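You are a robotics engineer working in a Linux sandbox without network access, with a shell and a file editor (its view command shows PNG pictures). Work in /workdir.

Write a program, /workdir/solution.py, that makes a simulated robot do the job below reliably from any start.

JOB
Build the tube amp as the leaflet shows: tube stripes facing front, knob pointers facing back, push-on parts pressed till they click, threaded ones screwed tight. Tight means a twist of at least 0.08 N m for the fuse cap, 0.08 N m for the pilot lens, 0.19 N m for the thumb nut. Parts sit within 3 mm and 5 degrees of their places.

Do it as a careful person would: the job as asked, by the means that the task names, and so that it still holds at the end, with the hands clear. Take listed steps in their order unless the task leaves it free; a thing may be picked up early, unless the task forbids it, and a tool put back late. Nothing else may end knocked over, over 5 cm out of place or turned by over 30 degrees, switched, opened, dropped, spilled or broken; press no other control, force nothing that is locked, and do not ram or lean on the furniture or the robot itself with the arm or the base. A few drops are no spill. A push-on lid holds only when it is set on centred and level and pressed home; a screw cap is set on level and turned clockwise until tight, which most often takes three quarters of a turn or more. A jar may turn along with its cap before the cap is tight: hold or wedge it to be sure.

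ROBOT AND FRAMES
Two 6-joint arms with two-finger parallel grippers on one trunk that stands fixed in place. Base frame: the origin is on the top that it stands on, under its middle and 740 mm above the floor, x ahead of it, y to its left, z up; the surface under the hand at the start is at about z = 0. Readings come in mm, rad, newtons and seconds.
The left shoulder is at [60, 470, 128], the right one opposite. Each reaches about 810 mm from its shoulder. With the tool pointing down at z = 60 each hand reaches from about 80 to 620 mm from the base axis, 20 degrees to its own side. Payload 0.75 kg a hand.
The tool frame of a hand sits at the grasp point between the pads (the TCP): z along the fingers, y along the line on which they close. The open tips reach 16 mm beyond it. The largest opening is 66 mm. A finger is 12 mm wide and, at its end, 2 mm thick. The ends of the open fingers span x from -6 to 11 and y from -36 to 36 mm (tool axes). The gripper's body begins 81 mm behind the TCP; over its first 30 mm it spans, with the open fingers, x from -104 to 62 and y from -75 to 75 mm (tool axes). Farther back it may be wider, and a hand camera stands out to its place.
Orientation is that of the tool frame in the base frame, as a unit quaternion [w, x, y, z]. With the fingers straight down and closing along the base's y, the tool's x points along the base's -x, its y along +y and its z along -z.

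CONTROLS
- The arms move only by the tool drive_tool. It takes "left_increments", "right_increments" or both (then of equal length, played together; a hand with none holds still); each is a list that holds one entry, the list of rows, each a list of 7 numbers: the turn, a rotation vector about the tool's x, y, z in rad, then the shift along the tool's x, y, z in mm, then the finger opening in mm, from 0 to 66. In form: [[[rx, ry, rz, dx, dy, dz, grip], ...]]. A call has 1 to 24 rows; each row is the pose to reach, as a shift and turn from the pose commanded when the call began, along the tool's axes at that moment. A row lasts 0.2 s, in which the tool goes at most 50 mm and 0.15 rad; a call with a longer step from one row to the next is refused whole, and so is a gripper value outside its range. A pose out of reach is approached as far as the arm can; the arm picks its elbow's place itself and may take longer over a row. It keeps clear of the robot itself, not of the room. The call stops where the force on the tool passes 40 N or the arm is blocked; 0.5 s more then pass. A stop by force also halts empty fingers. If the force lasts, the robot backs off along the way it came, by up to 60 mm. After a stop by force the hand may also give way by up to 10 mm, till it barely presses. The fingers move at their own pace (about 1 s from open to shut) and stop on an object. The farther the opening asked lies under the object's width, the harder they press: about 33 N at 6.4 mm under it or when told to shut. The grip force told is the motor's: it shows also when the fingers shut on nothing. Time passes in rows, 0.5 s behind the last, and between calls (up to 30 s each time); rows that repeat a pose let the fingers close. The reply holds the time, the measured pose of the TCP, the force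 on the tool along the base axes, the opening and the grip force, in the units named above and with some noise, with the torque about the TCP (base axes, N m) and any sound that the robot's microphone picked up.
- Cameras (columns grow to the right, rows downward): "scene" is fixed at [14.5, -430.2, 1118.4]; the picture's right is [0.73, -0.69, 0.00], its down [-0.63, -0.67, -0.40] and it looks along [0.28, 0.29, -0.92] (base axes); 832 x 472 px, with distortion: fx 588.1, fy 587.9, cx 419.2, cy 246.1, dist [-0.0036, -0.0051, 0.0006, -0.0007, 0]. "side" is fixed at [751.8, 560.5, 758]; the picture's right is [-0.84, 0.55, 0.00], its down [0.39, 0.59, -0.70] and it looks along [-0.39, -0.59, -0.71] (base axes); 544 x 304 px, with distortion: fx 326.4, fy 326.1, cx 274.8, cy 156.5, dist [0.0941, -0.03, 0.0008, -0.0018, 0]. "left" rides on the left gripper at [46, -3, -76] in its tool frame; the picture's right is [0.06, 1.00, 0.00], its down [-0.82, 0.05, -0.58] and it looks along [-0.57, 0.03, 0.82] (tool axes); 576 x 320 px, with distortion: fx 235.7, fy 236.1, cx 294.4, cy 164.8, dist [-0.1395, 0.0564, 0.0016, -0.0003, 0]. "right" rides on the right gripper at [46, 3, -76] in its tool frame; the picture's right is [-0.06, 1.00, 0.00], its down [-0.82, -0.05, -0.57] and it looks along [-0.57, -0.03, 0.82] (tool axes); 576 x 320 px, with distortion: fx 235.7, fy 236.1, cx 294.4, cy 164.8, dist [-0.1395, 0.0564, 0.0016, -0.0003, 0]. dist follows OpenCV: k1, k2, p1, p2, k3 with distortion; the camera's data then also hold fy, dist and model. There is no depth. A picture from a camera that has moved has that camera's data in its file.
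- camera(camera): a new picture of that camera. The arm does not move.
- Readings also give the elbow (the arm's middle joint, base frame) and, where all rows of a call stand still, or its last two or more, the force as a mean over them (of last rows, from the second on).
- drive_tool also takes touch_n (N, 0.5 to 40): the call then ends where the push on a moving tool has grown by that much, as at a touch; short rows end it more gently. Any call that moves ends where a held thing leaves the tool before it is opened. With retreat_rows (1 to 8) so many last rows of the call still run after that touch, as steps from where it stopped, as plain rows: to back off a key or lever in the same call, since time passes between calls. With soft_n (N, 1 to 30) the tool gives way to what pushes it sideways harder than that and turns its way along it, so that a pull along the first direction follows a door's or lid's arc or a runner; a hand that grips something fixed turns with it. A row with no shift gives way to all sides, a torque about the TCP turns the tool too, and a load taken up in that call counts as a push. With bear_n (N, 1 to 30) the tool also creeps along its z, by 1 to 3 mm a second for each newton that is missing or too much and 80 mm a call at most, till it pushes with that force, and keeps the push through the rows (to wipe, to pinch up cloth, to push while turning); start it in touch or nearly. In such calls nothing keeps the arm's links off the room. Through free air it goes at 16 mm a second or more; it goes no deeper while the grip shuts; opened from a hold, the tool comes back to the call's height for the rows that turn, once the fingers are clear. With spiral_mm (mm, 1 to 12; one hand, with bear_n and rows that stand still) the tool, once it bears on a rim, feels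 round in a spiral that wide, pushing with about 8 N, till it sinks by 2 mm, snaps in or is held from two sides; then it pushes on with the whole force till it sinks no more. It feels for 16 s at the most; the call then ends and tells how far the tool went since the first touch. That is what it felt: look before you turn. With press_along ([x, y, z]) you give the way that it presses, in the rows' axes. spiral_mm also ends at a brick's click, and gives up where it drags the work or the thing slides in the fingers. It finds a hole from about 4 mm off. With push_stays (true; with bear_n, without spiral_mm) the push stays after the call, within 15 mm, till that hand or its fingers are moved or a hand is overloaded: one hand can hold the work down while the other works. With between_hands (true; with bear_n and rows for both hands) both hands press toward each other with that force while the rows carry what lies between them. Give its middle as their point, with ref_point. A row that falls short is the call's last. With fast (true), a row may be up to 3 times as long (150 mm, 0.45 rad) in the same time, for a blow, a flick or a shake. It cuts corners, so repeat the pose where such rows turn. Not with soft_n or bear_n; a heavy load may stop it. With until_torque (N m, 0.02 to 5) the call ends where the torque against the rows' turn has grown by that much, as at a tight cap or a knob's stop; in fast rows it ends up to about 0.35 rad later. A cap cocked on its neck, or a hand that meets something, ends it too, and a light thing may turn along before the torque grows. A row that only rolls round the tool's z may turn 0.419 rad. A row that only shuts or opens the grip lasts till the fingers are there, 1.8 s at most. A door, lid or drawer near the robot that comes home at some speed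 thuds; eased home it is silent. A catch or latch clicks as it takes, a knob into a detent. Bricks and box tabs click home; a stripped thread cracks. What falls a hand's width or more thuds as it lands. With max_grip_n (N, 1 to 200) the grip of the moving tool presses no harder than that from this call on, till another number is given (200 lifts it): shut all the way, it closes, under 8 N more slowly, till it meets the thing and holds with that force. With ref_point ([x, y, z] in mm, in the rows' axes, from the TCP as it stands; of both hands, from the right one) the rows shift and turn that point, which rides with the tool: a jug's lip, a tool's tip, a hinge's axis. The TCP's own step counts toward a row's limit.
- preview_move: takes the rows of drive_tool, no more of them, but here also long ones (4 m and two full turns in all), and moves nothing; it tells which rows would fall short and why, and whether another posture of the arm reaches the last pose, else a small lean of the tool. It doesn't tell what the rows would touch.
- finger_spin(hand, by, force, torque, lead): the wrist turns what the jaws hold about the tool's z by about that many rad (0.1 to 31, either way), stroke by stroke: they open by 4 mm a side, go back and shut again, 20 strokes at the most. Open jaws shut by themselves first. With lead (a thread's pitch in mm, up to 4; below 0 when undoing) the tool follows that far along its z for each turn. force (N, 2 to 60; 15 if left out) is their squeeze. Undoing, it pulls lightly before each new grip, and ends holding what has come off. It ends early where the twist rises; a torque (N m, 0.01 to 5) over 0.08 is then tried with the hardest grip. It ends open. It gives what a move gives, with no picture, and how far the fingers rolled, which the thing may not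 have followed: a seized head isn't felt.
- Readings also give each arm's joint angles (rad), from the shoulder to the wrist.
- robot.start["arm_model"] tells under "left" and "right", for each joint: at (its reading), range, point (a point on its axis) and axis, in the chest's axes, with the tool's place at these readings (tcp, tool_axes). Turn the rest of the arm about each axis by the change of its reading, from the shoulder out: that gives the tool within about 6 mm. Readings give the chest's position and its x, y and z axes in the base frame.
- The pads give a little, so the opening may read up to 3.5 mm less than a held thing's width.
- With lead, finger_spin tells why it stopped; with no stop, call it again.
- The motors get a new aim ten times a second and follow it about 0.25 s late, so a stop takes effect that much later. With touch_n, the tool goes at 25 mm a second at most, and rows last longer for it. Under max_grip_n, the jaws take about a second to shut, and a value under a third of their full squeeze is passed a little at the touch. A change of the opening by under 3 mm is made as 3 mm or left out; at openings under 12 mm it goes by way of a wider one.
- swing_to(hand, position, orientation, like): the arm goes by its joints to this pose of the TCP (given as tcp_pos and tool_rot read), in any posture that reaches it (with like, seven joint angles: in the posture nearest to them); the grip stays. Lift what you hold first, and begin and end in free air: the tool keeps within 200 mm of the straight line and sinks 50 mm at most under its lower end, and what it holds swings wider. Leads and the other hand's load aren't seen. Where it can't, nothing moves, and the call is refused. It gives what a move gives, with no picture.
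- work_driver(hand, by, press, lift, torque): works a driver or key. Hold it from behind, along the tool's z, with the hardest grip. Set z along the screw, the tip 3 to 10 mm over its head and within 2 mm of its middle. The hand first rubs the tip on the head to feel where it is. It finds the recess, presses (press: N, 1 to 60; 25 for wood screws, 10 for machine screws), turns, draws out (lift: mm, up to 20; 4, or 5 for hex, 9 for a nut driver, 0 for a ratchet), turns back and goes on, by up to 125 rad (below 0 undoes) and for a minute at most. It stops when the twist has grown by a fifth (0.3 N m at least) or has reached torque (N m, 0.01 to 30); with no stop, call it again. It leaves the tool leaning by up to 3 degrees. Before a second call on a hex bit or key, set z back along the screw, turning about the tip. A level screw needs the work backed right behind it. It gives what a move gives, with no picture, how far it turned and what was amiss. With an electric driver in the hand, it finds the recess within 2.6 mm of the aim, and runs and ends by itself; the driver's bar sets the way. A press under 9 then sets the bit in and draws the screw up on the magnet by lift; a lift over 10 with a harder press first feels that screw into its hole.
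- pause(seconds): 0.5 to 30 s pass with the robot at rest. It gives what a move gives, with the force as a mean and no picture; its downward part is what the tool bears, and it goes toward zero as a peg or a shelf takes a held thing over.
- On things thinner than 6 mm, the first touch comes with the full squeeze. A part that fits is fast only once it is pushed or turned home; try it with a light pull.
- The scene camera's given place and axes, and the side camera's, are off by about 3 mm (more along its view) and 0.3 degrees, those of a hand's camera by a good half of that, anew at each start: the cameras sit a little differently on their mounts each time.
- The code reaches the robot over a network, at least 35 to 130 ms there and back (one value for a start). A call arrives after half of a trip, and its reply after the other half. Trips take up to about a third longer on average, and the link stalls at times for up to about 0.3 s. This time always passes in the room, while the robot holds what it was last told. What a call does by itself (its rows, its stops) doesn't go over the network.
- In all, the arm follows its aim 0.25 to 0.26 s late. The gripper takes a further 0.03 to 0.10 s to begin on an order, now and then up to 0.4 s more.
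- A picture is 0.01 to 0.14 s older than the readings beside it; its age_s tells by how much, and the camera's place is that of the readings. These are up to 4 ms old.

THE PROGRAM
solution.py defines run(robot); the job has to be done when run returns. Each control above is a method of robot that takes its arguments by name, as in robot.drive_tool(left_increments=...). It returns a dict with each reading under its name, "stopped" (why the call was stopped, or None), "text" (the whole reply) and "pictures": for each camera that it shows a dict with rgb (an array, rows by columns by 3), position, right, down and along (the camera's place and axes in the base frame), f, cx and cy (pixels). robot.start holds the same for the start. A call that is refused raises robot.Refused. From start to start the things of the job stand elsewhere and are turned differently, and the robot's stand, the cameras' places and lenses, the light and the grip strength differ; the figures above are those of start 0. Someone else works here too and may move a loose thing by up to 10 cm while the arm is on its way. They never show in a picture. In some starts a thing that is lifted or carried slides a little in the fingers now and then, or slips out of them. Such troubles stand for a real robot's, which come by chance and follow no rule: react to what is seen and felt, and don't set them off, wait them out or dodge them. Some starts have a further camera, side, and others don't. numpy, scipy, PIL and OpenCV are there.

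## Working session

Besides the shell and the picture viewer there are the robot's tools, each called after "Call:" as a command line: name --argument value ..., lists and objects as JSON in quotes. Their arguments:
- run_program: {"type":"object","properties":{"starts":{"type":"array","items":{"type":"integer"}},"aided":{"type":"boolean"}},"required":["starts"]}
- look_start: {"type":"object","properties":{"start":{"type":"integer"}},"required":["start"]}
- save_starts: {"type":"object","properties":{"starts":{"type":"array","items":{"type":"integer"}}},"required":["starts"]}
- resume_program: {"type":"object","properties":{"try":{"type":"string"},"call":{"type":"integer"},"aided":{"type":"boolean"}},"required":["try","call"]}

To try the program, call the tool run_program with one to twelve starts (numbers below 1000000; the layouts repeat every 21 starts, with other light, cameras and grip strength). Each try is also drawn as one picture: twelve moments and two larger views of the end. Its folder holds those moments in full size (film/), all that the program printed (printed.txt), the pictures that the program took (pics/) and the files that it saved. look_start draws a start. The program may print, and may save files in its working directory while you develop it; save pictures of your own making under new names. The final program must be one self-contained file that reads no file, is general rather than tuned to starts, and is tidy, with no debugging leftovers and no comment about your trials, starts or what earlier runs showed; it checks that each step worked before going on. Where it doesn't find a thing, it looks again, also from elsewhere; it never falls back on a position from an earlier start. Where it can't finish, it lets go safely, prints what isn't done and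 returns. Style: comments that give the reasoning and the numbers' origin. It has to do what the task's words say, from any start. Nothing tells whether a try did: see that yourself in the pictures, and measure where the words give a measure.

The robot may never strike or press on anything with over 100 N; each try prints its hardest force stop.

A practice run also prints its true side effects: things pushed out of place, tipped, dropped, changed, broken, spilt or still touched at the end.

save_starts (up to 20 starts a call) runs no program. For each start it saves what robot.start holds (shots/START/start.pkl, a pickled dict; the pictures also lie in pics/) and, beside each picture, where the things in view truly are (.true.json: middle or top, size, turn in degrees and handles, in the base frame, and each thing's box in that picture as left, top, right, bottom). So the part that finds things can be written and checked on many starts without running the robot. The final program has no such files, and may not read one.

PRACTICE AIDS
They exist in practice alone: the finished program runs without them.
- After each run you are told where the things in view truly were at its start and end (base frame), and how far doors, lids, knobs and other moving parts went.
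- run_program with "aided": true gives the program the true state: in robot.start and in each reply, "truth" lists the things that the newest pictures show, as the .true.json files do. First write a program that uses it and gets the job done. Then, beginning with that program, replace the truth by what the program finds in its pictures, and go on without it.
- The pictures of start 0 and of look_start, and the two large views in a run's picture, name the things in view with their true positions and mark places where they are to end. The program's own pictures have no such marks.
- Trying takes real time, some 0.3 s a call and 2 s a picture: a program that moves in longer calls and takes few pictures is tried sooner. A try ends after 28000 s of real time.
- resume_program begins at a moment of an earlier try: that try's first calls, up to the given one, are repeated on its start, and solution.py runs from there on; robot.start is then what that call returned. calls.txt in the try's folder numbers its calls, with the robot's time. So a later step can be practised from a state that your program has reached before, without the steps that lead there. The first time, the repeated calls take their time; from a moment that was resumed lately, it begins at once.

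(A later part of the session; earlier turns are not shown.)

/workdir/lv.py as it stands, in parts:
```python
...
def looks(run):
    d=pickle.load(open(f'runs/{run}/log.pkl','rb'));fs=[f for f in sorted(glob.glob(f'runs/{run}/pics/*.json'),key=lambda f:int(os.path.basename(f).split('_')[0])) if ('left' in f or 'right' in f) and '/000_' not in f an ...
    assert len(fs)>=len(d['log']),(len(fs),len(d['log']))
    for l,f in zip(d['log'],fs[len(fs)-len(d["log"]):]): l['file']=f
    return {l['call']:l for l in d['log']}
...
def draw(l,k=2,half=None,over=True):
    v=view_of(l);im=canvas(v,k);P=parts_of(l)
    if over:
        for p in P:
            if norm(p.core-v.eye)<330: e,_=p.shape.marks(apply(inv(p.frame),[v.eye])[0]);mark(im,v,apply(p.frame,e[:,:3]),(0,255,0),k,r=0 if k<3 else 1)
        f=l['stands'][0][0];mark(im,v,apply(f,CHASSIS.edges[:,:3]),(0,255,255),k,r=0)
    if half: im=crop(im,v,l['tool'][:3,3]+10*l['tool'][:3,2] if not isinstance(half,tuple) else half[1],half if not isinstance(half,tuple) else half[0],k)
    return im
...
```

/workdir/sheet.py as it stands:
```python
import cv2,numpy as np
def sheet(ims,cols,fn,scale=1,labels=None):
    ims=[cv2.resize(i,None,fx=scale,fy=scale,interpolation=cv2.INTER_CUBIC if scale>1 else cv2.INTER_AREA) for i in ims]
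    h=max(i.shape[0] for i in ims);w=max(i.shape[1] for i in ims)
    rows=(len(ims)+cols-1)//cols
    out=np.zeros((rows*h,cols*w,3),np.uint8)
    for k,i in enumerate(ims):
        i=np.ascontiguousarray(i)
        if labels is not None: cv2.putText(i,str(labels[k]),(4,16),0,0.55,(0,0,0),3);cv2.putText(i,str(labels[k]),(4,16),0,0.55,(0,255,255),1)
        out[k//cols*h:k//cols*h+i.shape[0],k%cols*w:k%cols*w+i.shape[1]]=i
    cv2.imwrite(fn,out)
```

```bash
cd /workdir; cat tr.sh sm.sh; grep -v "^\[[0-9]*\]    \|  look" runs/044_start210/trace.txt | awk -F'[][]' '$2>=0 && $2<=130' | cut -c1-260 | head -20;  grep -v "^\[[0-9]*\]    \|  look" runs/044_start210/trace.txt | awk -F'[][]' '$2>=779 && $2<=1140' | cut -c1-200
```

```text
#!/bin/bash
# tr.sh run from to  : trace lines between calls
awk -v a=$2 -v b=$3 '{n=substr($1,2)+0; if(n>=a&&n<=b)print}' runs/$1/trace.txt | sed 's/ \+/ /g; s/\[ /[/g; s/stopped in row/STOP/; s/(right hand)//; s/(left hand)//; s/(the readings are from after the stop)//' | cut -c1-${4:-190}
#!/bin/bash
# sm.sh run pattern [width]
grep -E "$2" runs/$1/trace.txt | sed 's/ \+/ /g; s/\[ /[/g; s/stopped in row/STOP/; s/(right hand)//; s/(left hand)//; s/(the readings are from after the stop)//; s/{.bear_n[^}]*}//; s/the \(left\|right\) tool went since the first touch/went/; s/{.until_torque.: /{/; s/{.max_grip_n.: /{g/' | cut -c1-${3:-170}
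[127] FIND_PARTS missing [] guard@[ 342. -459.   28.] ax[  0.   0. 100.] rectifier@[302. 183.  66.] ax[  4.   3. 100.] pilot lens@[ 324. -374.   27.] ax[ -9.   3. 100.] fuse cap@[ 431. -336.   30.] ax[-19. -17.  97.]
[779] SIGHT True 0.76 moved [ 0.6  0.1  0.   0.1  0.4 -0.6] rel[ 0.1  0.  -0.2] tilt0.2 yaw-100 TRUE-est [ 0.5 -1.2  0.2] tilt 0/0
[779] CHECK_SEATED -0.2 rel[ 0.1  0.  -0.2] tilt0.2 yaw-100 TRUE-est [ 0.5 -1.2  0.2] tilt 0/0
[779] SEAT 13 power tube
[785] MATCH v2 0.62 0.14
[785] EXAMINE power tube v2 [102, 39, 14]
[788] MATCH v3 0.61 0.13
[788] EXAMINE power tube v3 [102, 41, 13]
[791] MATCH v4 0.54 0.10
[791] EXAMINE power tube v4 [94, 40, 10]
[794] MATCH v5 0.59 0.05
[794] EXAMINE power tube v5 [103, 44, 5]
[797] MATCH v6 0.58 0.00
[797] EXAMINE power tube v6 [96, 38, 0]
[799] MATCH v7 0.59 0.09
[799] EXAMINE power tube v7 [104, 45, 9]
[799] INSPECT power tube@[302. 311.  61.] ax[  0.  -0. 100.] 
[799] PLAN power tube left cost 4.5 tilt 0/0 at [ 0.   0.  67.5] to [302.5 306.7   9.8] stroke 0.0
[801] SIGHT True 0.60 moved [ 0.1  3.7 -0.2 -4.7 -2.8  0.8]  
[810] SIGHT True 0.57 moved [-0.1  3.6  0.1 -4.2  0.1  1.1]  
[812] SIGHT True 0.53 moved [-0.5 -1.7 -0.  -0.5 -0.4 -1.6]  
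[820] SET_IN rel[-1.6  0.4 -1.8] tilt0.4 yaw120
[829] MATCH v2 0.59 0.10
[829] EXAMINE power tube v2 [98, 39, 10]
[831] MATCH v3 0.65 0.03
[831] EXAMINE power tube v3 [107, 42, 3]
[833] MATCH v4 0.51 0.08
[833] EXAMINE power tube v4 [96, 44, 8]
[836] MATCH v5 0.57 0.67
[836] EXAMINE power tube v5 [103, 46, 67]
[839] MATCH v6 0.58 0.77
[839] EXAMINE power tube v6 [100, 42, 77]
[841] MATCH v7 0.59 0.07
[841] EXAMINE power tube v7 [104, 45, 7]
[841] INSPECT power tube@[301. 308.  62.] ax[  0.   0. 100.] 
[841] PLAN power tube left cost 4.5 tilt 0/0 at [-0.  -0.  46.5] to [301.6 308.4   9.8] stroke 0.0
[843] SIGHT True 0.53 moved [-0.7  0.1 -0.1  1.9 -4.5 -1.4]  TRUE-est [ -4.2 -58.7   7.9] tilt 0/1 yaw -168
[851] SIGHT True 0.56 moved [-3.3 -1.1  0.   1.7 -6.7 -2. ]  
[853] SIGHT True 0.54 moved [3.2 1.8 0.2 0.  1.2 0.4]  
[861] SET_IN rel[-1.3  0.7 -4. ] tilt0.3 yaw-80
[870] MATCH v2 0.56 0.10
[870] EXAMINE power tube v2 [92, 36, 10]
[873] MATCH v3 0.58 0.35
[873] EXAMINE power tube v3 [98, 39, 35]
[876] MATCH v4 0.57 0.38
[876] EXAMINE power tube v4 [99, 42, 38]
[879] MATCH v5 0.57 0.39
[879] EXAMINE power tube v5 [98, 41, 39]
[881] MATCH v6 0.55 0.42
[881] EXAMINE power tube v6 [96, 41, 42]
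[883] MATCH v7 0.54 0.00
[883] EXAMINE power tube v7 [97, 43, 0]
[883] INSPECT power tube@[299. 313.  59.] ax[  0.   0. 100.] 
[883] PLAN power tube left cost 4.5 tilt 0/0 at [ 0.   0.  46.5] to [299.7 309.8   9.8] stroke 0.0
[885] SIGHT True 0.57 moved [ 1.8 -2.8 -0.1  0.8  1.3 -0.4]  
[892] SIGHT True 0.48 moved [0. 0. 0. 0. 0. 0.]  
[894] SIGHT False 0.50 moved [0. 0. 0. 0. 0. 0.]  
[902] SET_IN rel[-0.7  0.9 -2.4] tilt0.1 yaw100
[911] MATCH v2 0.62 0.00
[911] EXAMINE power tube v2 [101, 39, 0]
[915] MATCH v3 0.57 0.05
[915] EXAMINE power tube v3 [97, 40, 5]
[917] MATCH v4 0.58 0.04
[917] EXAMINE power tube v4 [100, 41, 4]
[920] MATCH v5 0.61 0.66
[920] EXAMINE power tube v5 [104, 43, 66]
[922] MATCH v6 0.55 0.73
[922] EXAMINE power tube v6 [98, 43, 73]
[924] MATCH v7 0.58 0.49
[924] EXAMINE power tube v7 [99, 42, 49]
[924] INSPECT power tube@[292. 314.  66.] ax[ -0.   0. 100.] 
[924] PLAN power tube left cost 4.5 tilt 0/0 at [ 0.   0.  72.5] to [295.1 313.6   9.8] stroke 0.0
[927] SIGHT True 0.66 moved [-0.8  3.  -0.  -3.5 -1.5 -0.9]  
[934] SIGHT True 0.50 moved [-0.6 -7.4  0.   8.5 -0.6 -2.8]  
[936] SIGHT True 0.54 moved [  0.3   8.   -0.1 -12.4  -0.1  -0.9]  
[944] SET_IN rel[-0.9  0.3 -1.5] tilt0.3 yaw-80
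[952] MATCH v2 0.62 0.63
[952] EXAMINE power tube v2 [102, 40, 63]
[955] MATCH v3 0.65 0.69
[955] EXAMINE power tube v3 [109, 44, 69]
[957] MATCH v4 0.64 0.71
[957] EXAMINE power tube v4 [110, 46, 71]
[959] MATCH v5 0.63 0.74
[959] EXAMINE power tube v5 [111, 48, 74]
[961] MATCH v6 0.61 0.80
[961] EXAMINE power tube v6 [108, 47, 80]
[963] MATCH v7 0.64 0.79
[963] EXAMINE power tube v7 [111, 47, 79]
[963] INSPECT power tube@[292. 315.  68.] ax[ -0.  -0. 100.] 
[963] PLAN power tube left cost 0.2 tilt 15/15 at [ 0.6 -0.2 55.6] to seat stroke 0.0
[966] SIGHT True 0.54 moved [ 6.4 -0.7 -0.   0.7  7.   2.2]  
[973] SIGHT True 0.49 moved [0. 0. 0. 0. 0. 0.]  
[975] SIGHT True 0.55 moved [ -2.  -10.    1.5   8.7  -1.8  -0.7]  
[985] SET_IN rel[-1.5 -0.3  0.8] tilt0.3 yaw-0
[991] PRESS None rel[-3.   1.5 -3.1] tilt0.8 yaw-0
[994] SIGHT True 0.51 moved [ 0.   1.1  3.6 -4.1  0.8 -6. ] rel[ 0.2  0.1 -0.6] tilt0.2 yaw-0 
[994] CHECK_SEATED -0.6 rel[ 0.2  0.1 -0.6] tilt0.2 yaw-0 
[994] PLAN_PRESS right tilt 0
[1002] PRESS None 
[1005] SIGHT True 0.62 moved [-0.7 -5.1  9.8  3.9  0.5  2.2] rel[-1.  -0.3 -3.3] tilt0.6 yaw-0 
[1005] CHECK_SEATED -3.3 rel[-1.  -0.3 -3.3] tilt0.6 yaw-0 
[1005] FILL TROUBLE the power tube has not gone home
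[1005] PRINT Trouble: the power tube has not gone home.
[1015] MATCH v2 0.63 0.59
[1015] EXAMINE power tube v2 [107, 44, 59]
[1019] MATCH v3 0.67 0.71
[1019] EXAMINE power tube v3 [113, 46, 71]
[1019] INSPECT power tube@[243. -54. 117.] ax[  3.  -7. 100.] 
[1019] SEAT 13 power tube
[1023] MATCH v2 0.63 0.65
[1023] EXAMINE power tube v2 [108, 45, 65]
[1026] MATCH v3 0.68 0.00
[1026] EXAMINE power tube v3 [107, 39, 0]
[1032] MATCH v4 0.61 0.63
[1032] EXAMINE power tube v4 [100, 39, 63]
[1036] MATCH v5 0.63 0.74
[1036] EXAMINE power tube v5 [104, 41, 74]
[1038] MATCH v6 0.57 0.60
[1038] EXAMINE power tube v6 [101, 44, 60]
[1041] MATCH v7 0.62 0.00
[1041] EXAMINE power tube v7 [108, 45, 0]
[1041] INSPECT power tube@[243. -51. 113.] ax[  2.  -8. 100.] 
[1041] PLAN power tube left cost 4.7 tilt 11/15 at [ 0.2  0.6 60.4] to [291.7 314.3   9.8] stroke 0.0
[1046] SIGHT True 0.59 moved [-1.6 -1.8 -0.   0.4 -7.1  3. ]  
[1054] SIGHT True 0.68 moved [-2.8  1.  -0.1 -1.3 -3.9 -1.8]  
[1056] SIGHT True 0.71 moved [ 3.1 -1.   0.   1.8  3.3 -1.8]  
[1064] SET_IN rel[-0.3  0.6 -0.8] tilt0.1 yaw-180
[1072] MATCH v2 0.60 0.70
[1072] EXAMINE power tube v2 [102, 42, 70]
[1075] MATCH v3 0.57 0.78
[1075] EXAMINE power tube v3 [100, 43, 78]
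[1077] MATCH v4 0.57 0.77
[1077] EXAMINE power tube v4 [101, 43, 77]
[1079] MATCH v5 0.56 0.76
[1079] EXAMINE power tube v5 [102, 46, 76]
[1081] MATCH v6 0.58 0.78
[1081] EXAMINE power tube v6 [103, 45, 78]
[1083] MATCH v7 0.57 0.80
[1083] EXAMINE power tube v7 [102, 45, 80]
[1083] INSPECT power tube@[287. 319.  72.] ax[-6. 18. 98.] 
[1083] PLAN power tube left cost 0.3 tilt 10/15 at [ 0.3  0.6 60.4] to seat stroke 0.5
[1086] SIGHT True 0.61 moved [14.9 -2.6  0.7 -2.6  4.  -5.4]  TRUE-est [  6.2 -56.5   2.8] tilt 0/8 yaw 108
[1094] SIGHT True 0.51 moved [-3.4  1.5 -0.1 -2.7 -6.4 -0.7]  
[1096] SIGHT True 0.53 moved [ 2.5 -0.   0.  -2.7 -2.9 -2.3]  
[1101] SET_IN rel[ 1.5  2.  -2.3] tilt0.5 yaw0
[1106] PRESS None rel[ 3.   4.2 -4.5] tilt1.0 yaw1
[1109] SIGHT True 0.51 moved [ 3.2 -2.6 -1.   2.7  3.6 -9.8] rel[-0.3  0.  -0.6] tilt1.0 yaw1 
[1109] CHECK_SEATED -0.6 rel[-0.3  0.  -0.6] tilt1.0 yaw1 
[1109] PLAN_PRESS right tilt 0
[1118] PRESS None 
[1121] SIGHT True 0.50 moved [ 0.6 -1.  -1.   3.5  1.  -5.5] rel[ 0.7  0.6 -3.4] tilt0.4 yaw1 
[1121] CHECK_SEATED -3.4 rel[ 0.7  0.6 -3.4] tilt0.4 yaw1 
[1121] FILL TROUBLE the power tube has not gone home
[1121] PRINT Trouble: the power tube has not gone home.
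[1130] MATCH v2 0.62 0.70
[1130] EXAMINE power tube v2 [112, 50, 70]
[1130] INSPECT power tube@[241. -53. 116.] ax[ -0.  -0. 100.] 
[1130] SEAT 13 power tube
[1136] MATCH v2 0.49 0.60
[1136] EXAMINE power tube v2 [91, 42, 60]
[1138] MATCH v3 0.44 0.00
[1138] EXAMINE power tube v3 [77, 33, 0]
[1138] INSPECT TROUBLE the power tube@[246. -59. 115.] ax[ 16. -23.  96.] 
[1138] FILL TROUBLE a power tube is not where it seemed to be
[1138] PRINT Trouble: a power tube is not where it seemed to be.
```

View /workdir/runs/044_start210/film.png

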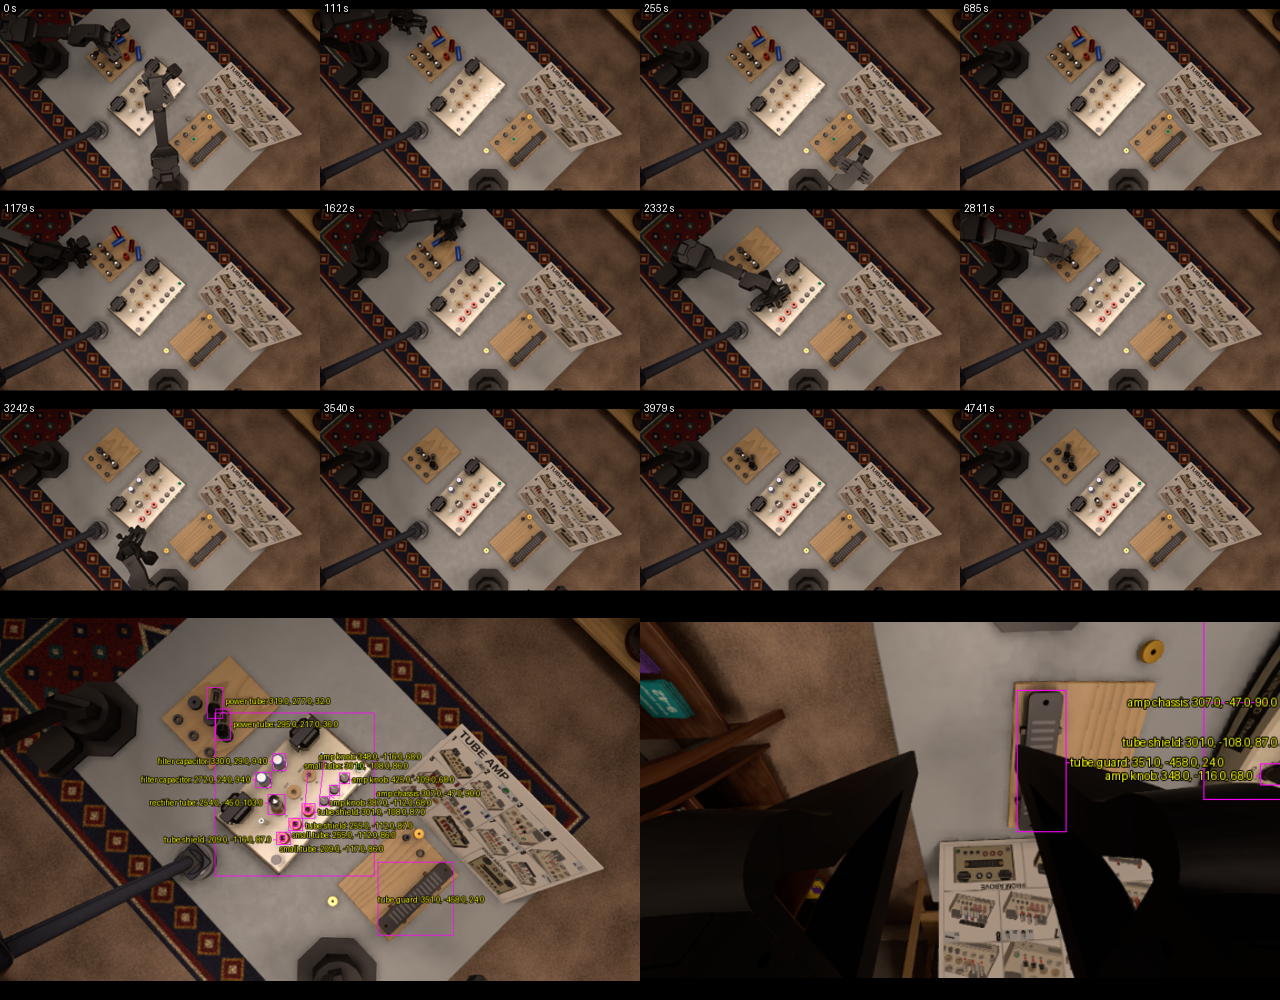

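```bash
cd /workdir && cat lv.py; cat t90.py; ./sm.sh 044_start210 "look" | awk -F'[][]' '$2<130' | tr '\n' ' '; for r in 217 230 211 213 216 221; do echo $r; ./sm.sh 044_start$r "EXAMINE (power|rect)" | awk '{printf "%s ", $0} END {print ""}' | sed 's/EXAMINE//g; s/power tube/P/g; s/rectifier/R/g; s/\[[0-9]*\]  //g'; done
```

```text
# lv.py run call [call...] : pictures of looks with the model drawn in
import sys,json,pickle,os
from dv import *
from sheet import sheet
from PIL import Image
def looks(run):
    d=pickle.load(open(f'runs/{run}/log.pkl','rb'));fs=[f for f in sorted(glob.glob(f'runs/{run}/pics/*.json'),key=lambda f:int(os.path.basename(f).split('_')[0])) if ('left' in f or 'right' in f) and '/000_' not in f and 'true' not in f]
    assert len(fs)>=len(d['log']),(len(fs),len(d['log']))
    for l,f in zip(d['log'],fs[len(fs)-len(d["log"]):]): l['file']=f
    return {l['call']:l for l in d['log']}
def view_of(l):
    pic=json.load(open(l['file']));pic['rgb']=np.array(Image.open(l['file'][:-4]+'png').convert('RGB'));v=View(pic);a=l['arms'][l['side']=='right']
    v.frame=l['frame'];v.doubt=l['vdoubt'];v.rgb=pic['rgb'];v.block_fingers(inv(l['frame'])@l['tool'],l['width']);return v
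def parts_of(l):
    out=[]
    for d in l['parts']:
        p=Part(KINDS[d['kind']],d['frame']);p.doubt=d['doubt'];p.hold=d['hold'];p.seat=d['seat'];out.append(p)
        if d['marked']: p.shape=Marked(p.kind.shape)
    return out
def draw(l,k=2,half=None,over=True):
    v=view_of(l);im=canvas(v,k);P=parts_of(l)
    if over:
        for p in P:
            if norm(p.core-v.eye)<330: e,_=p.shape.marks(apply(inv(p.frame),[v.eye])[0]);mark(im,v,apply(p.frame,e[:,:3]),(0,255,0),k,r=0 if k<3 else 1)
        f=l['stands'][0][0];mark(im,v,apply(f,CHASSIS.edges[:,:3]),(0,255,255),k,r=0)
    if half: im=crop(im,v,l['tool'][:3,3]+10*l['tool'][:3,2] if not isinstance(half,tuple) else half[1],half if not isinstance(half,tuple) else half[0],k)
    return im
if __name__=='__main__':
    L=looks(sys.argv[1]);half=int(sys.argv[2]);cs=[int(a) for a in sys.argv[3:]];k=3 if half and half<70 else 2 if half else 1
    sheet([draw(L[c],k if half else 2,half) for c in cs],min(len(cs),4 if half else 2),'v/a.png',1 if half else .7,[str(c) for c in cs])
# the held part as estimated before (red) and after (green) each look
from lv import *
run=sys.argv[1];half=int(sys.argv[2]);L=looks(run);ims=[];cs=[int(a) for a in sys.argv[3:]];keys=sorted(L)
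for c in cs:
    l=L[c];v=view_of(l);k=3;im=canvas(v,k);mark(im,v,apply(l['stands'][0][0],CHASSIS.edges[:,:3]),(0,255,255),k,r=0)
    for ll,col in((l,(0,0,255)),(L[keys[keys.index(c)+1]],(0,255,0))):
        for p in parts_of(ll):
            if p.hold is not None:
                fr=l['tool']@p.hold;e,_=p.shape.marks(apply(inv(fr),[v.eye])[0]);mark(im,v,apply(fr,e[:,:3]),col,k,r=1);core_=apply(fr,[p.kind.core*Z])[0]
    ims.append(crop(im,v,core_,half,k))
sheet(ims,min(len(cs),3),'v/a.png',1,[str(c) for c in cs])
[5] l look_from_best>travel 20 t20 p[148.9 192.7 240.4] w66.1 F[-15. 6.7 -5.1] Tz0.01/-0.09  [6] l look_from_best>travel 6 t22 p[84.3 71.7 194. ] w66.1 F[-14.4 13.2 -3.8] Tz-0.01/-0.23  [7] look l tracked [8] l look_from_best>travel 20 t27 p[4.7 54. 175.1] w66.1 F[2.5 -2.9 4.6] Tz-0.01/-0.03  [9] l look_from_best>travel 20 t32 p[-57.4 5.3 196.7] w66.1 F[0.7 -6.4 4.2] Tz0.00/0.21  [10] l look_from_best>travel 6 t34 p[-78. -7.2 173.6] w66.1 F[-0.1 -4.1 3.8] Tz0.04/0.16  [11] look l tracked [12] l look_from_best>travel 20 t38 p[110. 101.3 159.5] w66.1 F[1.1 -1.5 3.7] Tz0.05/-0.12  [13] l look_from_best>travel 1 t39 p[109.6 101.5 157.9] w66.1 F[0.1 0. 4.9] Tz0.03/-0.09  [14] look l tracked [15] l look_from_best>travel 20 t44 p[-182.8 110.6 196.7] w66.1 F[-2.4 -10.4 -0.4] Tz-0.05/0.28  [16] l look_from_best>travel 1 t45 p[-183.3 110.8 196.7] w66.1 F[-1.6 -10.2 1.5] Tz-0.05/0.25  [17] look l tracked [18] l look_from_best>travel 20 t50 p[-142.7 71.1 247.6] w66.1 F[-0.3 14.1 -6.3] Tz0.05/-0.18  [19] l look_from_best>travel 5 t51 p[-157.9 71.5 251.3] w66.1 F[-0.2 15.6 -8. ] Tz-0.01/-0.09  [20] look l tracked [21] l look_from_best>travel 20 t56 p[-75.7 80.1 186.6] w66.1 F[7. -12.9 2.8] Tz0.04/-0.13  [22] l look_from_best>travel 20 t61 p[96.9 153.1 193.8] w66.1 F[10.6 -5.9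 -1. ] Tz0.10/-0.28  [23] l look_from_best>travel 2 t62 p[104. 158.6 193.4] w66.1 F[8.8 -5.2 -0.2] Tz0.09/-0.27  [24] look l tracked [25] l look_from_best>travel 20 t66 p[-72.9 87.4 234.1] w66.1 F[-7.2 11. -5.4] Tz-0.02/0.15  [26] l look_from_best>travel 5 t68 p[-93.4 91.6 240.3] w66.1 F[-5.8 11.2 -5.6] Tz0.00/0.09  [27] look l tracked [28] l look_from_best>travel 17 t72 p[5. 357.6 216.7] w66.1 F[8.1 -1. 2.9] Tz0.03/-0.15  [29] look l  [30] l look_from_best>travel 7 t74 p[168.6 422.6 209.3] w66.1 F[-9.7 -0.6 -2.8] Tz0.02/-0.19  [31] look l  [32] l look_from_best>travel 20 t79 p[20.2 269.7 211.8] w66.1 F[-8.6 5.6 -5.1] Tz-0.05/0.15  [33] l look_from_best>travel 11 t82 p[-65.2 237.3 223.5] w66.1 F[-6.3 8.8 -6.1] Tz-0.02/0.10  [34] look l tracked [35] l look_from_best>travel 20 t86 p[83.2 301.5 188.1] w66.1 F[8.8 -7. 3.1] Tz-0.06/0.07  [36] l look_from_best>travel 8 t89 p[110. 328.8 195.9] w66.1 F[7.4 -6.5 2.7] Tz-0.10/0.14  [37] look l tracked [38] l look_from_best>travel 9 t91 p[85.9 524. 211.8] w66.1 F[1.3 -1.3 -5.9] Tz0.05/-0.07  [39] look l  [40] l look_from_best>travel 17 t95 p[-45.4 120.4 251.5] w66.1 F[-3.3 8.6 -4. ] Tz-0.01/0.06  [41] look l tracked [42] l look_from_best>travel 20 t100 p[-70.9 116. 212.6] w66.1 F[-3.6 10.5 -4.9] Tz0.05/-0.04  [43] l look_from_best>travel 20 t104 p[-106.9 115.9 191. ] w66.1 F[-3.5 10.9 -2.8] Tz0.05/-0.02  [44] l look_from_best>travel 14 t108 p[-128.1 118.1 185.5] w66.1 F[-6.6 12.9 -5.8] Tz0.02/0.06  [45] look l tracked [46] l look_from_best>travel 14 t111 p[67.1 377.8 160.5] w66.1 F[9. -4.7 2.7] Tz-0.02/0.00  [47] look l  [48] l look_from_best>travel 20 t116 p[142.4 239.2 205.9] w66.1 F[-9.3 8.2 -5.3] Tz-0.02/-0.02  [49] l look_from_best>travel 20 t121 p[134.9 75.8 230.3] w66.1 F[-10. 15.3 -8.8] Tz-0.04/-0.04  [50] l look_from_best>travel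 4 t122 p[127.3 55.1 232.8] w66.1 F[-11. 17.2 -9.8] Tz-0.04/-0.06  [51] look l tracked [52] l look_from_best>travel 20 t127 p[67.3 296.7 209.3] w66.1 F[10. -7. 2.6] Tz0.06/-0.03  [53] l look_from_best>travel 14 t130 p[-54.3 397. 206.5] w66.1 F[8.2 -3.9 0.9] Tz0.00/0.06  [54] look l  [55] l look_from_best>travel 11 t133 p[258.6 319.5 157.2] w66.1 F[-16.7 4.8 -4.6] Tz0.04/-0.09  [56] look l  [57] l look_from_best>travel 18 t137 p[58.2 599.4 190.8] w66.1 F[7.9 5.6 0.5] Tz-0.04/0.12  [58] look l  [59] l look_from_best>travel 20 t142 p[119.6 479.2 181.2] w66.1 F[-9.8 1. -2. ] Tz-0.02/-0.02  [60] l look_from_best>travel 20 t147 p[114.2 285.7 200.7] w66.1 F[-8.2 6.8 -4.2] Tz-0.02/0.03  [61] l look_from_best>travel 8 t149 p[76.5 206.4 212.5] w66.1 F[-5.8 8.1 -4.6] Tz-0.04/0.07  [62] look l tracked [63] l look_from_best>travel 14 t152 p[260.2 456.8 177.6] w66.1 F[-16.8 3.8 -4.8] Tz-0.01/-0.08  [64] look l  [66] r look_from_best>travel 20 t161 p[95.7 -264. 353.9] w66.1 F[-9.7 -7.1 -11.1] Tz0.01/0.04  [67] r look_from_best>travel 14 t165 p[78.4 29. 187.7] w66.1 F[0.9 0.9 2.8] Tz0.00/-0.07  [68] look r tracked [69] r look_from_best>travel 20 t170 p[-35.9 -16.4 222.2] w66.1 F[6.7 8.4 3.7] Tz-0.06/0.12  [70] r look_from_best>travel 20 t174 p[-120.7 -89.3 230.8] w66.1 F[5.8 5.2 2.8] Tz-0.07/0.26  [71] r look_from_best>travel 11 t177 p[-139.2 -142.8 195.4] w66.1 F[5.8 4.7 1.1] Tz-0.06/0.25  [72] look r tracked [73] r look_from_best>travel 20 t182 p[-190.4 -53.2 165.7] w66.1 F[-1.2 -8.2 -2.6] Tz0.02/-0.03  [74] r look_from_best>travel 6 t184 p[-182.1 -21.1 174.7] w66.1 F[-0.2 -9.8 -3. ] Tz-0.01/0.08  [75] look r tracked [76] r look_from_best>travel 20 t189 p[-179.5 -132.4 226.3] w66.1 F[-2.3 6.9 3.2] Tz0.03/-0.23  [77] r look_from_best>travel 9 t191 p[-178.4 -166.1 219.3] w66.1 F[-2.4 6.1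 2.6] Tz0.07/-0.27  [78] look r tracked [79] r look_from_best>travel 20 t196 p[-155.3 -198. 153.5] w66.1 F[-2.3 -6.1 -2.7] Tz-0.04/0.05  [80] r look_from_best>travel 19 t200 p[-44.1 -152.8 162.3] w66.1 F[1. 0.7 4.3] Tz0.03/0.19  [81] look r tracked [82] r look_from_best>travel 20 t205 p[-27.1 -80.9 162.6] w66.1 F[-6.8 -11. -3.4] Tz-0.01/0.00  [83] r look_from_best>travel 18 t209 p[-84. 62.8 211.3] w66.1 F[-0.2 -19.5 -5.5] Tz-0.03/0.22  [84] look r tracked [85] r look_from_best>travel 6 t211 p[-125.5 49.8 200.7] w66.1 F[-1.3 15.8 2.1] Tz0.02/-0.16  [86] look r tracked [87] r look_from_best>travel 20 t216 p[3.3 -130.6 202.8] w66.1 F[6.5 11. 2.7] Tz-0.04/0.12  [88] r look_from_best>travel 16 t220 p[15.5 -262.2 213.4] w66.1 F[8.4 5.6 1.6] Tz-0.01/0.01  [89] look r tracked [90] r look_from_best>travel 20 t225 p[-57. -125.1 222.2] w66.1 F[3.1 1.8 -2. ] Tz-0.01/0.05  [91] r look_from_best>travel 16 t228 p[-33.7 -118.2 268.7] w66.1 F[5.7 5.8 3.8] Tz0.00/0.04  [92] look r tracked [93] r look_from_best>travel 13 t232 p[47.1 -457.7 207.7] w66.1 F[6.9 -1.7 1.2] Tz0.01/0.10  [94] look r  [95] r look_from_best>travel 20 t236 p[-61.5 -329.2 177.6] w66.1 F[7.3 2.7 1.2] Tz0.01/-0.02  [96] r look_from_best>travel 20 t241 p[-115.7 -316.1 212.7] w66.1 F[4. 5.8 1.9] Tz-0.00/0.13  [97] r look_from_best>travel 1 t242 p[-115.8 -316.3 212.8] w66.1 F[4.1 4.4 1.3] Tz-0.01/0.14  [98] look r  [99] r look_from_best>travel 11 t244 p[128.1 -93.8 230.4] w66.1 F[-7.9 -7.2 -3. ] Tz-0.03/-0.07  [100] look r tracked [101] r look_from_best>travel 11 t247 p[-139.1 -73.3 250.3] w66.1 F[0. 9.9 1.8] Tz-0.03/0.18  [102] look r tracked [103] r look_from_best>travel 12 t250 p[71.1 -315. 175.9] w66.1 F[5.4 6.9 -0.4] Tz0.04/-0.25  [104] look r  [105] r look_from_best>travel 20 t255 p[-53.1 -466.1 169.1] w66.1 F[7.9 -0.2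 0. ] Tz-0.02/0.09  [106] r look_from_best>travel 20 t260 p[-118.7 -454.1 202.8] w66.1 F[4.9 -3.1 1.9] Tz-0.05/-0.07  [107] r look_from_best>travel 5 t261 p[-119.9 -450. 216.4] w66.1 F[6.2 -4.1 3.4] Tz0.03/-0.17  [108] look r  [109] r look_from_best>travel 16 t265 p[7.5 -118. 168. ] w66.1 F[-6. -4.6 -2. ] Tz-0.06/0.23  [110] look r tracked [111] r look_from_best>travel 20 t270 p[-195.8 -87.6 225.3] w66.1 F[0.4 0.3 -5.6] Tz0.01/-0.04  [112] r look_from_best>travel 1 t271 p[-196.2 -87.3 226.5] w66.1 F[0.7 -0.2 -5.5] Tz-0.00/-0.03  [113] look r tracked [114] r look_from_best>travel 20 t275 p[-54.6 -78.2 206.2] w66.1 F[-3.8 -6. -0.7] Tz0.04/-0.10  [115] r look_from_best>travel 20 t280 p[49.3 -73.3 215.9] w66.1 F[-2.3 -4.3 -0.3] Tz0.03/-0.20  [116] r look_from_best>travel 4 t281 p[63.5 -70.4 219.2] w66.1 F[-2. -3.2 1.5] Tz0.06/-0.23  [117] look r tracked [118] r look_from_best>travel 20 t286 p[72. -155.2 368.4] w66.1 F[5.3 7. 6.5] Tz0.02/0.06  [119] r look_from_best>travel 20 t291 p[84.8 -389.5 319.6] w66.1 F[9.5 1.7 5.4] Tz0.01/0.00  [120] r look_from_best>travel 20 t295 p[-13.1 -545.4 312.8] w66.1 F[9. -4.8 5.9] Tz-0.02/-0.05  [121] r look_from_best>travel 14 t299 p[-64.7 -605.8 199.9] w66.1 F[0.6 -0.8 4. ] Tz0.00/0.08  [122] look r  [123] r look_from_best>travel 12 t302 p[54.4 -379.6 169.8] w66.1 F[7.8 -2.6 0.7] Tz-0.10/0.25  [124] look r tracked [125] r look_from_best>travel 16 t306 p[-74.2 -193.6 236.8] w66.1 F[0.9 0. -6.1] Tz0.04/-0.17  [126] look r tracked [128] r look_from_best>travel 17 t344 p[24.7 -323.2 58.6] w66.1 F[-6.9 -2.8 1.8] Tz0.01/0.06  [129] look r  217
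R v2 [133, 52, 69] P v2 [139, 57, 72] P v2 [133, 54, 69] R v2 [137, 53, 80] P v2 [144, 63, 70] P v2 [146, 61, 81] P v2 [137, 56, 71] P v2 [143, 59, 80] R v2 [132, 52, 80] 
230
P v2 [124, 58, 0] P v3 [131, 63, 25] P v4 [130, 63, 68] P v2 [121, 55, 0] P v3 [127, 57, 70] R v2 [118, 49, 63] R v3 [132, 54, 76] R v2 [127, 55, 80] P v2 [131, 56, 80] P v2 [133, 57, 79] R v2 [133, 55, 79] 
211
R v2 [131, 55, 71] P v2 [130, 57, 70] P v2 [138, 59, 80] P v2 [124, 54, 71] P v2 [138, 58, 79] R v2 [137, 56, 81] 
213
R v2 [132, 54, 66] P v2 [140, 59, 67] P v2 [141, 61, 68] P v2 [146, 60, 71] P v2 [140, 57, 72] P v2 [146, 62, 0] P v3 [144, 61, 0] P v4 [146, 64, 0] P v5 [142, 62, 0] P v6 [143, 63, 68] P v2 [143, 59, 71] R v2 [140, 56, 80] 
216
P v2 [139, 57, 71] P v2 [137, 54, 73] P v2 [146, 59, 80] P v2 [147, 59, 82] R v2 [141, 57, 9] R v3 [125, 49, 7] R v4 [138, 56, 13] R v5 [138, 57, 13] R v6 [134, 55, 11] R v7 [132, 52, 12] R v2 [137, 57, 65] R v2 [113, 47, 79] R v2 [116, 47, 79] 
221
R v2 [131, 59, 71] P v2 [131, 58, 68] P v2 [139, 59, 81] P v2 [132, 57, 71] P v2 [137, 58, 79] R v2 [132, 56, 71] 
```

```bash
cd /workdir && python3 - <<'E'
from lv import *
L=looks('044_start210')
ims=[]
for c in (29,34,37,47,54,64):
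    ims.append(draw(L[c],2,(70,np.array([302,247,50.])),False))
for c in (782,785,788,791,794,797):
    if c in L: ims.append(draw(L[c],2,(70,np.array([302,307,50.])),False))
sheet(ims,4,'v/a.png',1,[str(i) for i in range(len(ims))])
E
```

```text
(no output)
```

View /workdir/v/a.png

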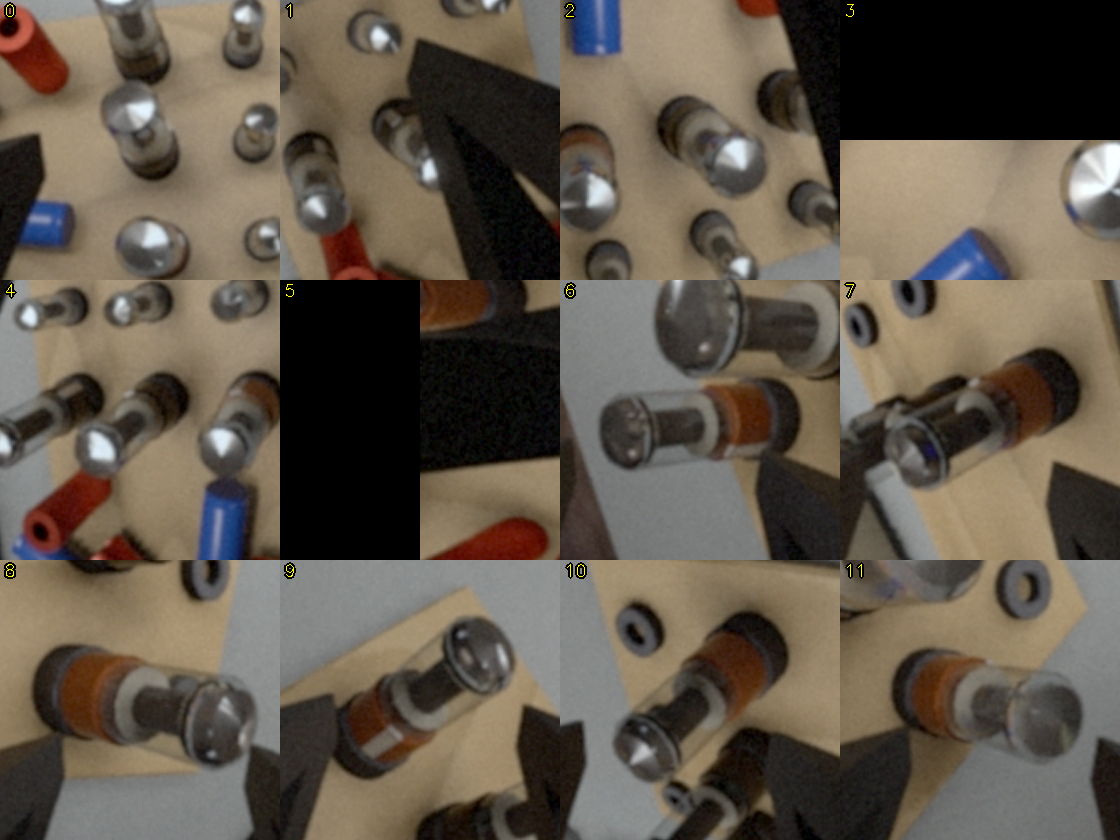

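```bash
cd /workdir && grep -v "^\[[0-9]*\]    \|  look\|MATCH" runs/044_start219/trace.txt | awk -F'[][]' '$2>=0 && $2<=520' | sed 's/ \+/ /g; s/\[ /[/g' | cut -c1-210 | grep -v "STROKE\|SIGHT True 0.[6-9]"
```

```text
[130] FIND_PARTS missing [] guard@[337. -462. 29.] ax[1. -1. 100.] rectifier@[294. 306. 65.] ax[2. -0. 100.] pilot lens@[489. -385. 8.] ax[19. -20. -96.] fuse cap@[427. -333. 39.] ax[-1. -9. 100.]
[135] EXAMINE pilot lens v2 [118, 7, 100]
[135] EXAMINE fuse cap v2 [97, 2, 100]
[135] INSPECT pilot lens@[494. -382. 11.] ax[67. -5. -74.] 
[135] SEAT 0 fuse cap
[139] EXAMINE fuse cap v2 [140, 33, 100]
[139] INSPECT fuse cap@[427. -334. 39.] ax[-0. -0. 100.] 
[139] PLAN fuse cap right cost 6.9 tilt 30/30 at [0.8 -1. 30.2] to seat stroke 0.2
[154] SET_IN rel[0. -0.7 4.8] tilt0.3 yaw90
[254] CHECK_SEATED 1.3 rel[-0.2 0. 1.3] tilt0.4 yaw93 
[254] SEAT 1 pilot lens
[261] EXAMINE pilot lens v2 [116, 16, 100]
[261] INSPECT pilot lens@[494. -382. 12.] ax[70. -3. -71.] 
[261] PLAN pilot lens right cost 30.7 tilt 0/45 at [-1.8 -0.1 10.7] to [72.5 -231. 11.7] stroke 0.0
[276] SET_IN rel[-1.1 -0.5 1.2] tilt0.3 yaw-3
[284] EXAMINE pilot lens v2 [117, 9, 100]
[284] INSPECT pilot lens@[81. -245. 12.] ax[46. -89. 0.] 
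[284] PLAN pilot lens right cost 5.1 tilt 15/15 at [-2.4 -0.2 11.9] to [72.5 111. 11.7] stroke 0.0
[298] SET_IN rel[-1.7 1.3 1.3] tilt0.2 yaw-4
[310] EXAMINE pilot lens v2 [128, 18, 100]
[310] INSPECT pilot lens@[79. 125. 12.] ax[45. 89. 0.] 
[310] PLAN pilot lens left cost 3.3 tilt 45/45 at [-1.8 -0. 14.3] to [80. -244. 0.] stroke 0.0
[313] SIGHT False 0.16 moved [0. 0. 0. 0. 0. 0.] 
[313] FILL TROUBLE the pilot lens does not show under the hand
[313] PRINT Trouble: the pilot lens does not show under the hand.
[316] SEAT 1 pilot lens
[321] EXAMINE pilot lens v2 [22, 1, 100]
[323] EXAMINE pilot lens v3 [9, 0, 100]
[323] INSPECT TROUBLE the pilot lens@[105. 144. 6.] ax[43. -50. -75.] 
[323] FILL TROUBLE a pilot lens is not where it seemed to be
[323] PRINT Trouble: a pilot lens is not where it seemed to be.
[338] FIND_PARTS missing [] pilot lens@[217. 258. 18.] ax[-49. 69. -54.]
[344] EXAMINE pilot lens v2 [66, 3, 100]
[346] EXAMINE pilot lens v3 [88, 7, 100]
[350] EXAMINE pilot lens v4 [70, 7, 100]
[350] INSPECT TROUBLE the pilot lens@[233. 245. 14.] ax[14. 69. -71.] 
[350] FIND_PARTS missing [] pilot lens@[217. 258. 17.] ax[-44. 73. -53.]
[354] EXAMINE pilot lens v2 [89, 15, 100]
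[359] EXAMINE pilot lens v3 [84, 17, 100]
[361] EXAMINE pilot lens v4 [97, 17, 100]
[363] EXAMINE pilot lens v5 [95, 12, 100]
[363] INSPECT pilot lens@[229. 238. 17.] ax[29. -7. -95.] 
[363] SEAT 1 pilot lens
[367] EXAMINE pilot lens v2 [85, 14, 100]
[370] EXAMINE pilot lens v3 [64, 3, 100]
[370] INSPECT TROUBLE the pilot lens@[224. 235. 21.] ax[86. 35. -37.] 
[370] FILL TROUBLE a pilot lens is not where it seemed to be
[370] PRINT Trouble: a pilot lens is not where it seemed to be.
[386] FIND_PARTS missing [] pilot lens@[213. 215. 17.] ax[-44. -52. -73.]
[391] EXAMINE pilot lens v2 [80, 7, 100]
[394] EXAMINE pilot lens v3 [40, 3, 100]
[394] INSPECT TROUBLE the pilot lens@[219. 196. 31.] ax[58. -55. -60.] 
[394] FIND_PARTS missing [] pilot lens@[212. 213. 15.] ax[-40. -55. -74.]
[400] EXAMINE pilot lens v2 [32, 3, 100]
[402] EXAMINE pilot lens v3 [37, 2, 100]
[402] INSPECT TROUBLE the pilot lens@[222. 229. 26.] ax[12. 77. -63.] 
[471] FIND_PARTS missing [] pilot lens@[353. -321. 28.] ax[31. -36. -88.]
[475] EXAMINE pilot lens v2 [99, 16, 100]
[477] EXAMINE pilot lens v3 [111, 21, 100]
[477] INSPECT pilot lens@[363. -336. 17.] ax[32. -50. -80.] 
[477] SEAT 1 pilot lens
[482] EXAMINE pilot lens v2 [100, 16, 100]
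[485] EXAMINE pilot lens v3 [96, 16, 100]
[487] EXAMINE pilot lens v4 [89, 14, 100]
[490] EXAMINE pilot lens v5 [105, 13, 100]
[490] INSPECT pilot lens@[360. -334. 13.] ax[15. -18. -97.] 
[490] PLAN_PUSH pilot lens@[360. -334. 13.] ax[15. -18. -97.] right tilt 22 at [354.3 -356.7 34.1] push [-20.9 25.5 0. ]
[503] EXAMINE pilot lens v2 [74, 4, 100]
[507] EXAMINE pilot lens v3 [65, 11, 100]
[507] INSPECT TROUBLE the pilot lens@[351. -322. 23.] ax[55. -60. -59.] 
[507] FILL TROUBLE a pilot lens is not where it seemed to be
[507] PRINT Trouble: a pilot lens is not where it seemed to be.
```

View /workdir/runs/044_start219/film.png

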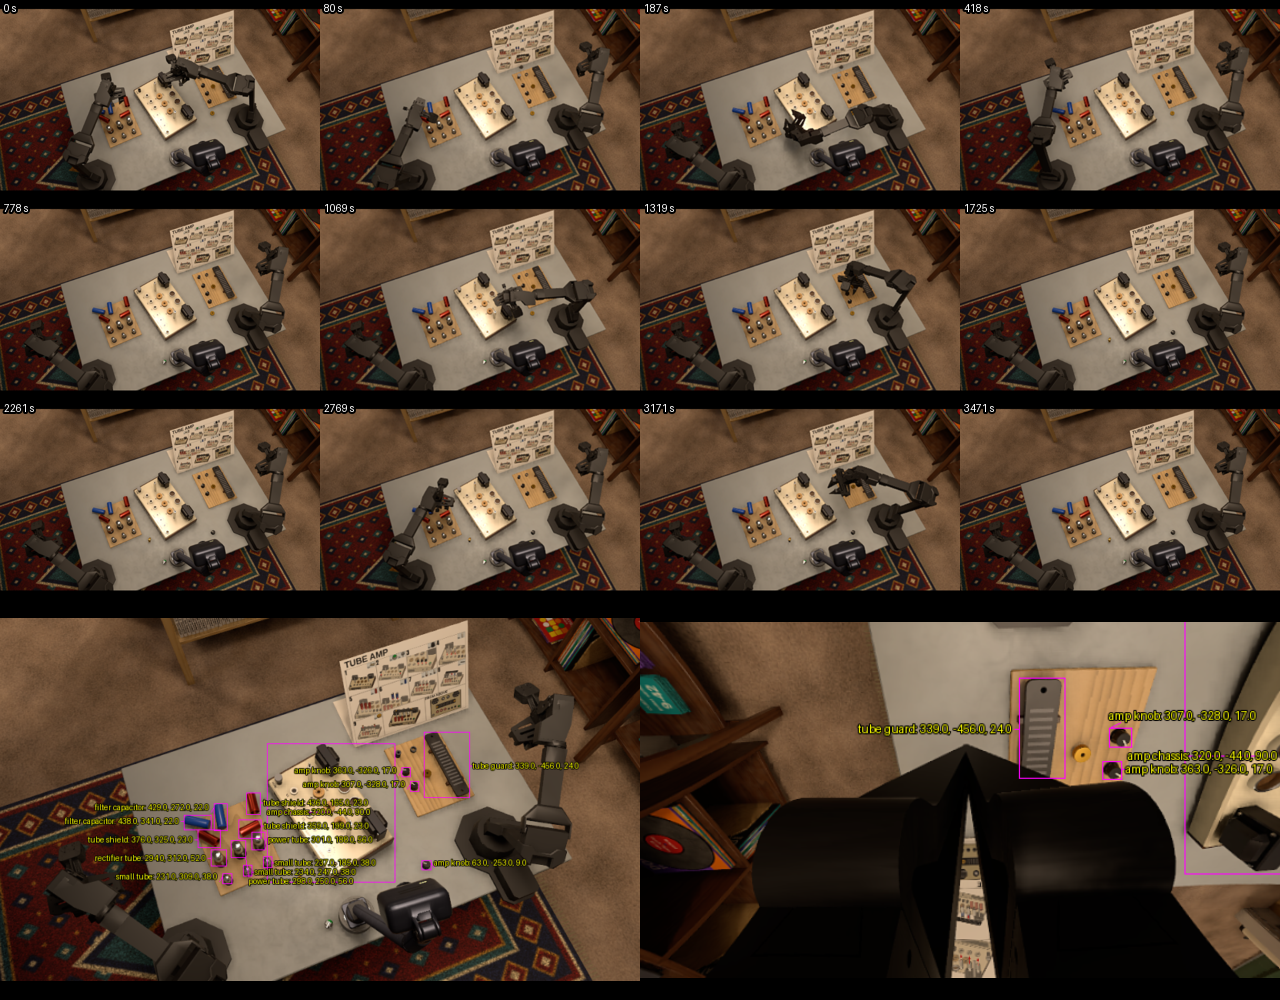

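```bash
cd /workdir && ./tr.sh 044_start219 296 323 150; python3 lv.py 044_start219 0 307 310 313 321
```

```text
[296] look r 
[296] SIGHT True 0.64 moved [0.5 -0.3 -0.4 0.6 2. -1.9] 
[297] r bring>set_in 1 t700 p[203.6 -213.8 25. ] w23.0 F[-1.3 -6.1 2.4] Tz0.01/-0.06 
[298] r bring>set_in 4 t701 p[203.2 -214.5 23.7] w23.0 F[-1.1 10.2 11.6] Tz0.04/-0.06 
[298] SET_IN rel[-1.7 1.3 1.3] tilt0.2 yaw-4
[299] r open_and_rise>set_fingers 1 t703 p[203.2 -214.4 23.7] w33.0 F[0.1 -8.3 -2.5] Tz0.01/0.04 
[300] r open_and_rise>move_to 5 t705 p[202.5 -210. 38.2] w33.0 F[-0.3 -2.5 -5.7] Tz0.02/0.01 
[301] r park>travel 20 t709 p[-53.8 223.6 256.9] w33.0 F[10.5 7. 4.3] Tz0.02/-0.02 
[302] r park>travel 20 t714 p[213.4 481. 301.8] w33.0 F[5.5 -2.3 5.9] Tz0.01/-0.01 
[303] r park>travel 1 t715 p[214.2 480.8 301.6] w33.0 F[5. -3.5 4.6] Tz-0.02/0.02 
[304] l look_from_best>travel 20 t720 p[108.3 -236.5 99.6] w33.9 F[0.6 -0.5 5. ] Tz0.04/-0.10 
[305] l look_from_best>travel 4 t721 p[186.3 -239.6 59.2] w33.9 F[1.6 -1.4 4.5] Tz-0.00/-0.08 
[306] look l 
[307] l look_from_best>travel 20 t726 p[204.7 -263.2 76.5] w33.9 F[0.1 9.4 -1.2] Tz-0.07/0.05 
[308] l look_from_best>travel 20 t731 p[219.7 -232.5 51.6] w33.9 F[-0.5 -0.6 4.7] Tz-0.09/0.19 
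[309] l look_from_best>travel 1 t732 p[219.7 -232.7 51.1] w33.9 F[-0.8 -0.5 3.7] Tz-0.02/0.13 
[310] look l tracked
[310] MATCH v2 0.75 1.00
[310] EXAMINE pilot lens v2 [128, 18, 100]
[310] INSPECT pilot lens@[79. 125. 12.] ax[45. 89. 0.] 
[310] PLAN pilot lens left cost 3.3 tilt 45/45 at [-1.8 -0. 14.3] to [80. -244. 0.] stroke 0.0
[311] l grip>travel 20 t739 p[241.5 -273.1 59.9] w33.9 F[-0.1 -10.1 -1.2] Tz0.08/-0.15 
[312] l grip>travel 13 t742 p[196.2 -221.3 47.8] w33.9 F[0.6 -0.7 4.4] Tz0.05/-0.18 
[313] look l 
[313] SIGHT False 0.16 moved [0. 0. 0. 0. 0. 0.] 
[313] FILL TROUBLE the pilot lens does not show under the hand
[313] PRINT Trouble: the pilot lens does not show under the hand.
[314] l park>travel 20 t748 p[-71.6 -502.7 245.7] w33.9 F[1.4 0. -6.3] Tz-0.00/0.06 
[315] l park>travel 11 t750 p[-0.9 -619.9 301.3] w33.9 F[0.3 2.7 -5.9] Tz0.02/-0.01 
[316] SEAT 1 pilot lens
[317] l look_from_best>travel 20 t757 p[177.6 -239.9 44.8] w33.9 F[0.9 -0.5 4.7] Tz0.05/-0.14 
[318] look l tracked
[319] l look_from_best>travel 20 t762 p[201. -189.2 79.5] w33.9 F[-2.9 10.1 -0.4] Tz0.04/0.08 
[320] l look_from_best>travel 13 t765 p[191.2 -166.5 66.6] w33.9 F[-1.4 11.4 -0.2] Tz0.02/0.08 
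[321] look l 
[321] MATCH v2 0.15 1.00
[321] EXAMINE pilot lens v2 [22, 1, 100]
[322] l look_from_best>travel 17 t771 p[212.5 -243. 69.4] w33.9 F[-1.7 -10.7 -1. ] Tz-0.07/0.13 
[323] look l 
[323] MATCH v3 0.00 1.00
[323] EXAMINE pilot lens v3 [9, 0, 100]
[323] INSPECT TROUBLE the pilot lens@[105. 144. 6.] ax[43. -50. -75.] 
[323] FILL TROUBLE a pilot lens is not where it seemed to be
[323] PRINT Trouble: a pilot lens is not where it seemed to be.Traceback (most recent call last):
  File "/workdir/lv.py", line 30, in <module>
    sheet([draw(L[c],k if half else 2,half) for c in cs],min(len(cs),4 if half else 2),'v/a.png',1 if half else .7,[str(c) for c in cs])
                ~^^^
KeyError: 307
```

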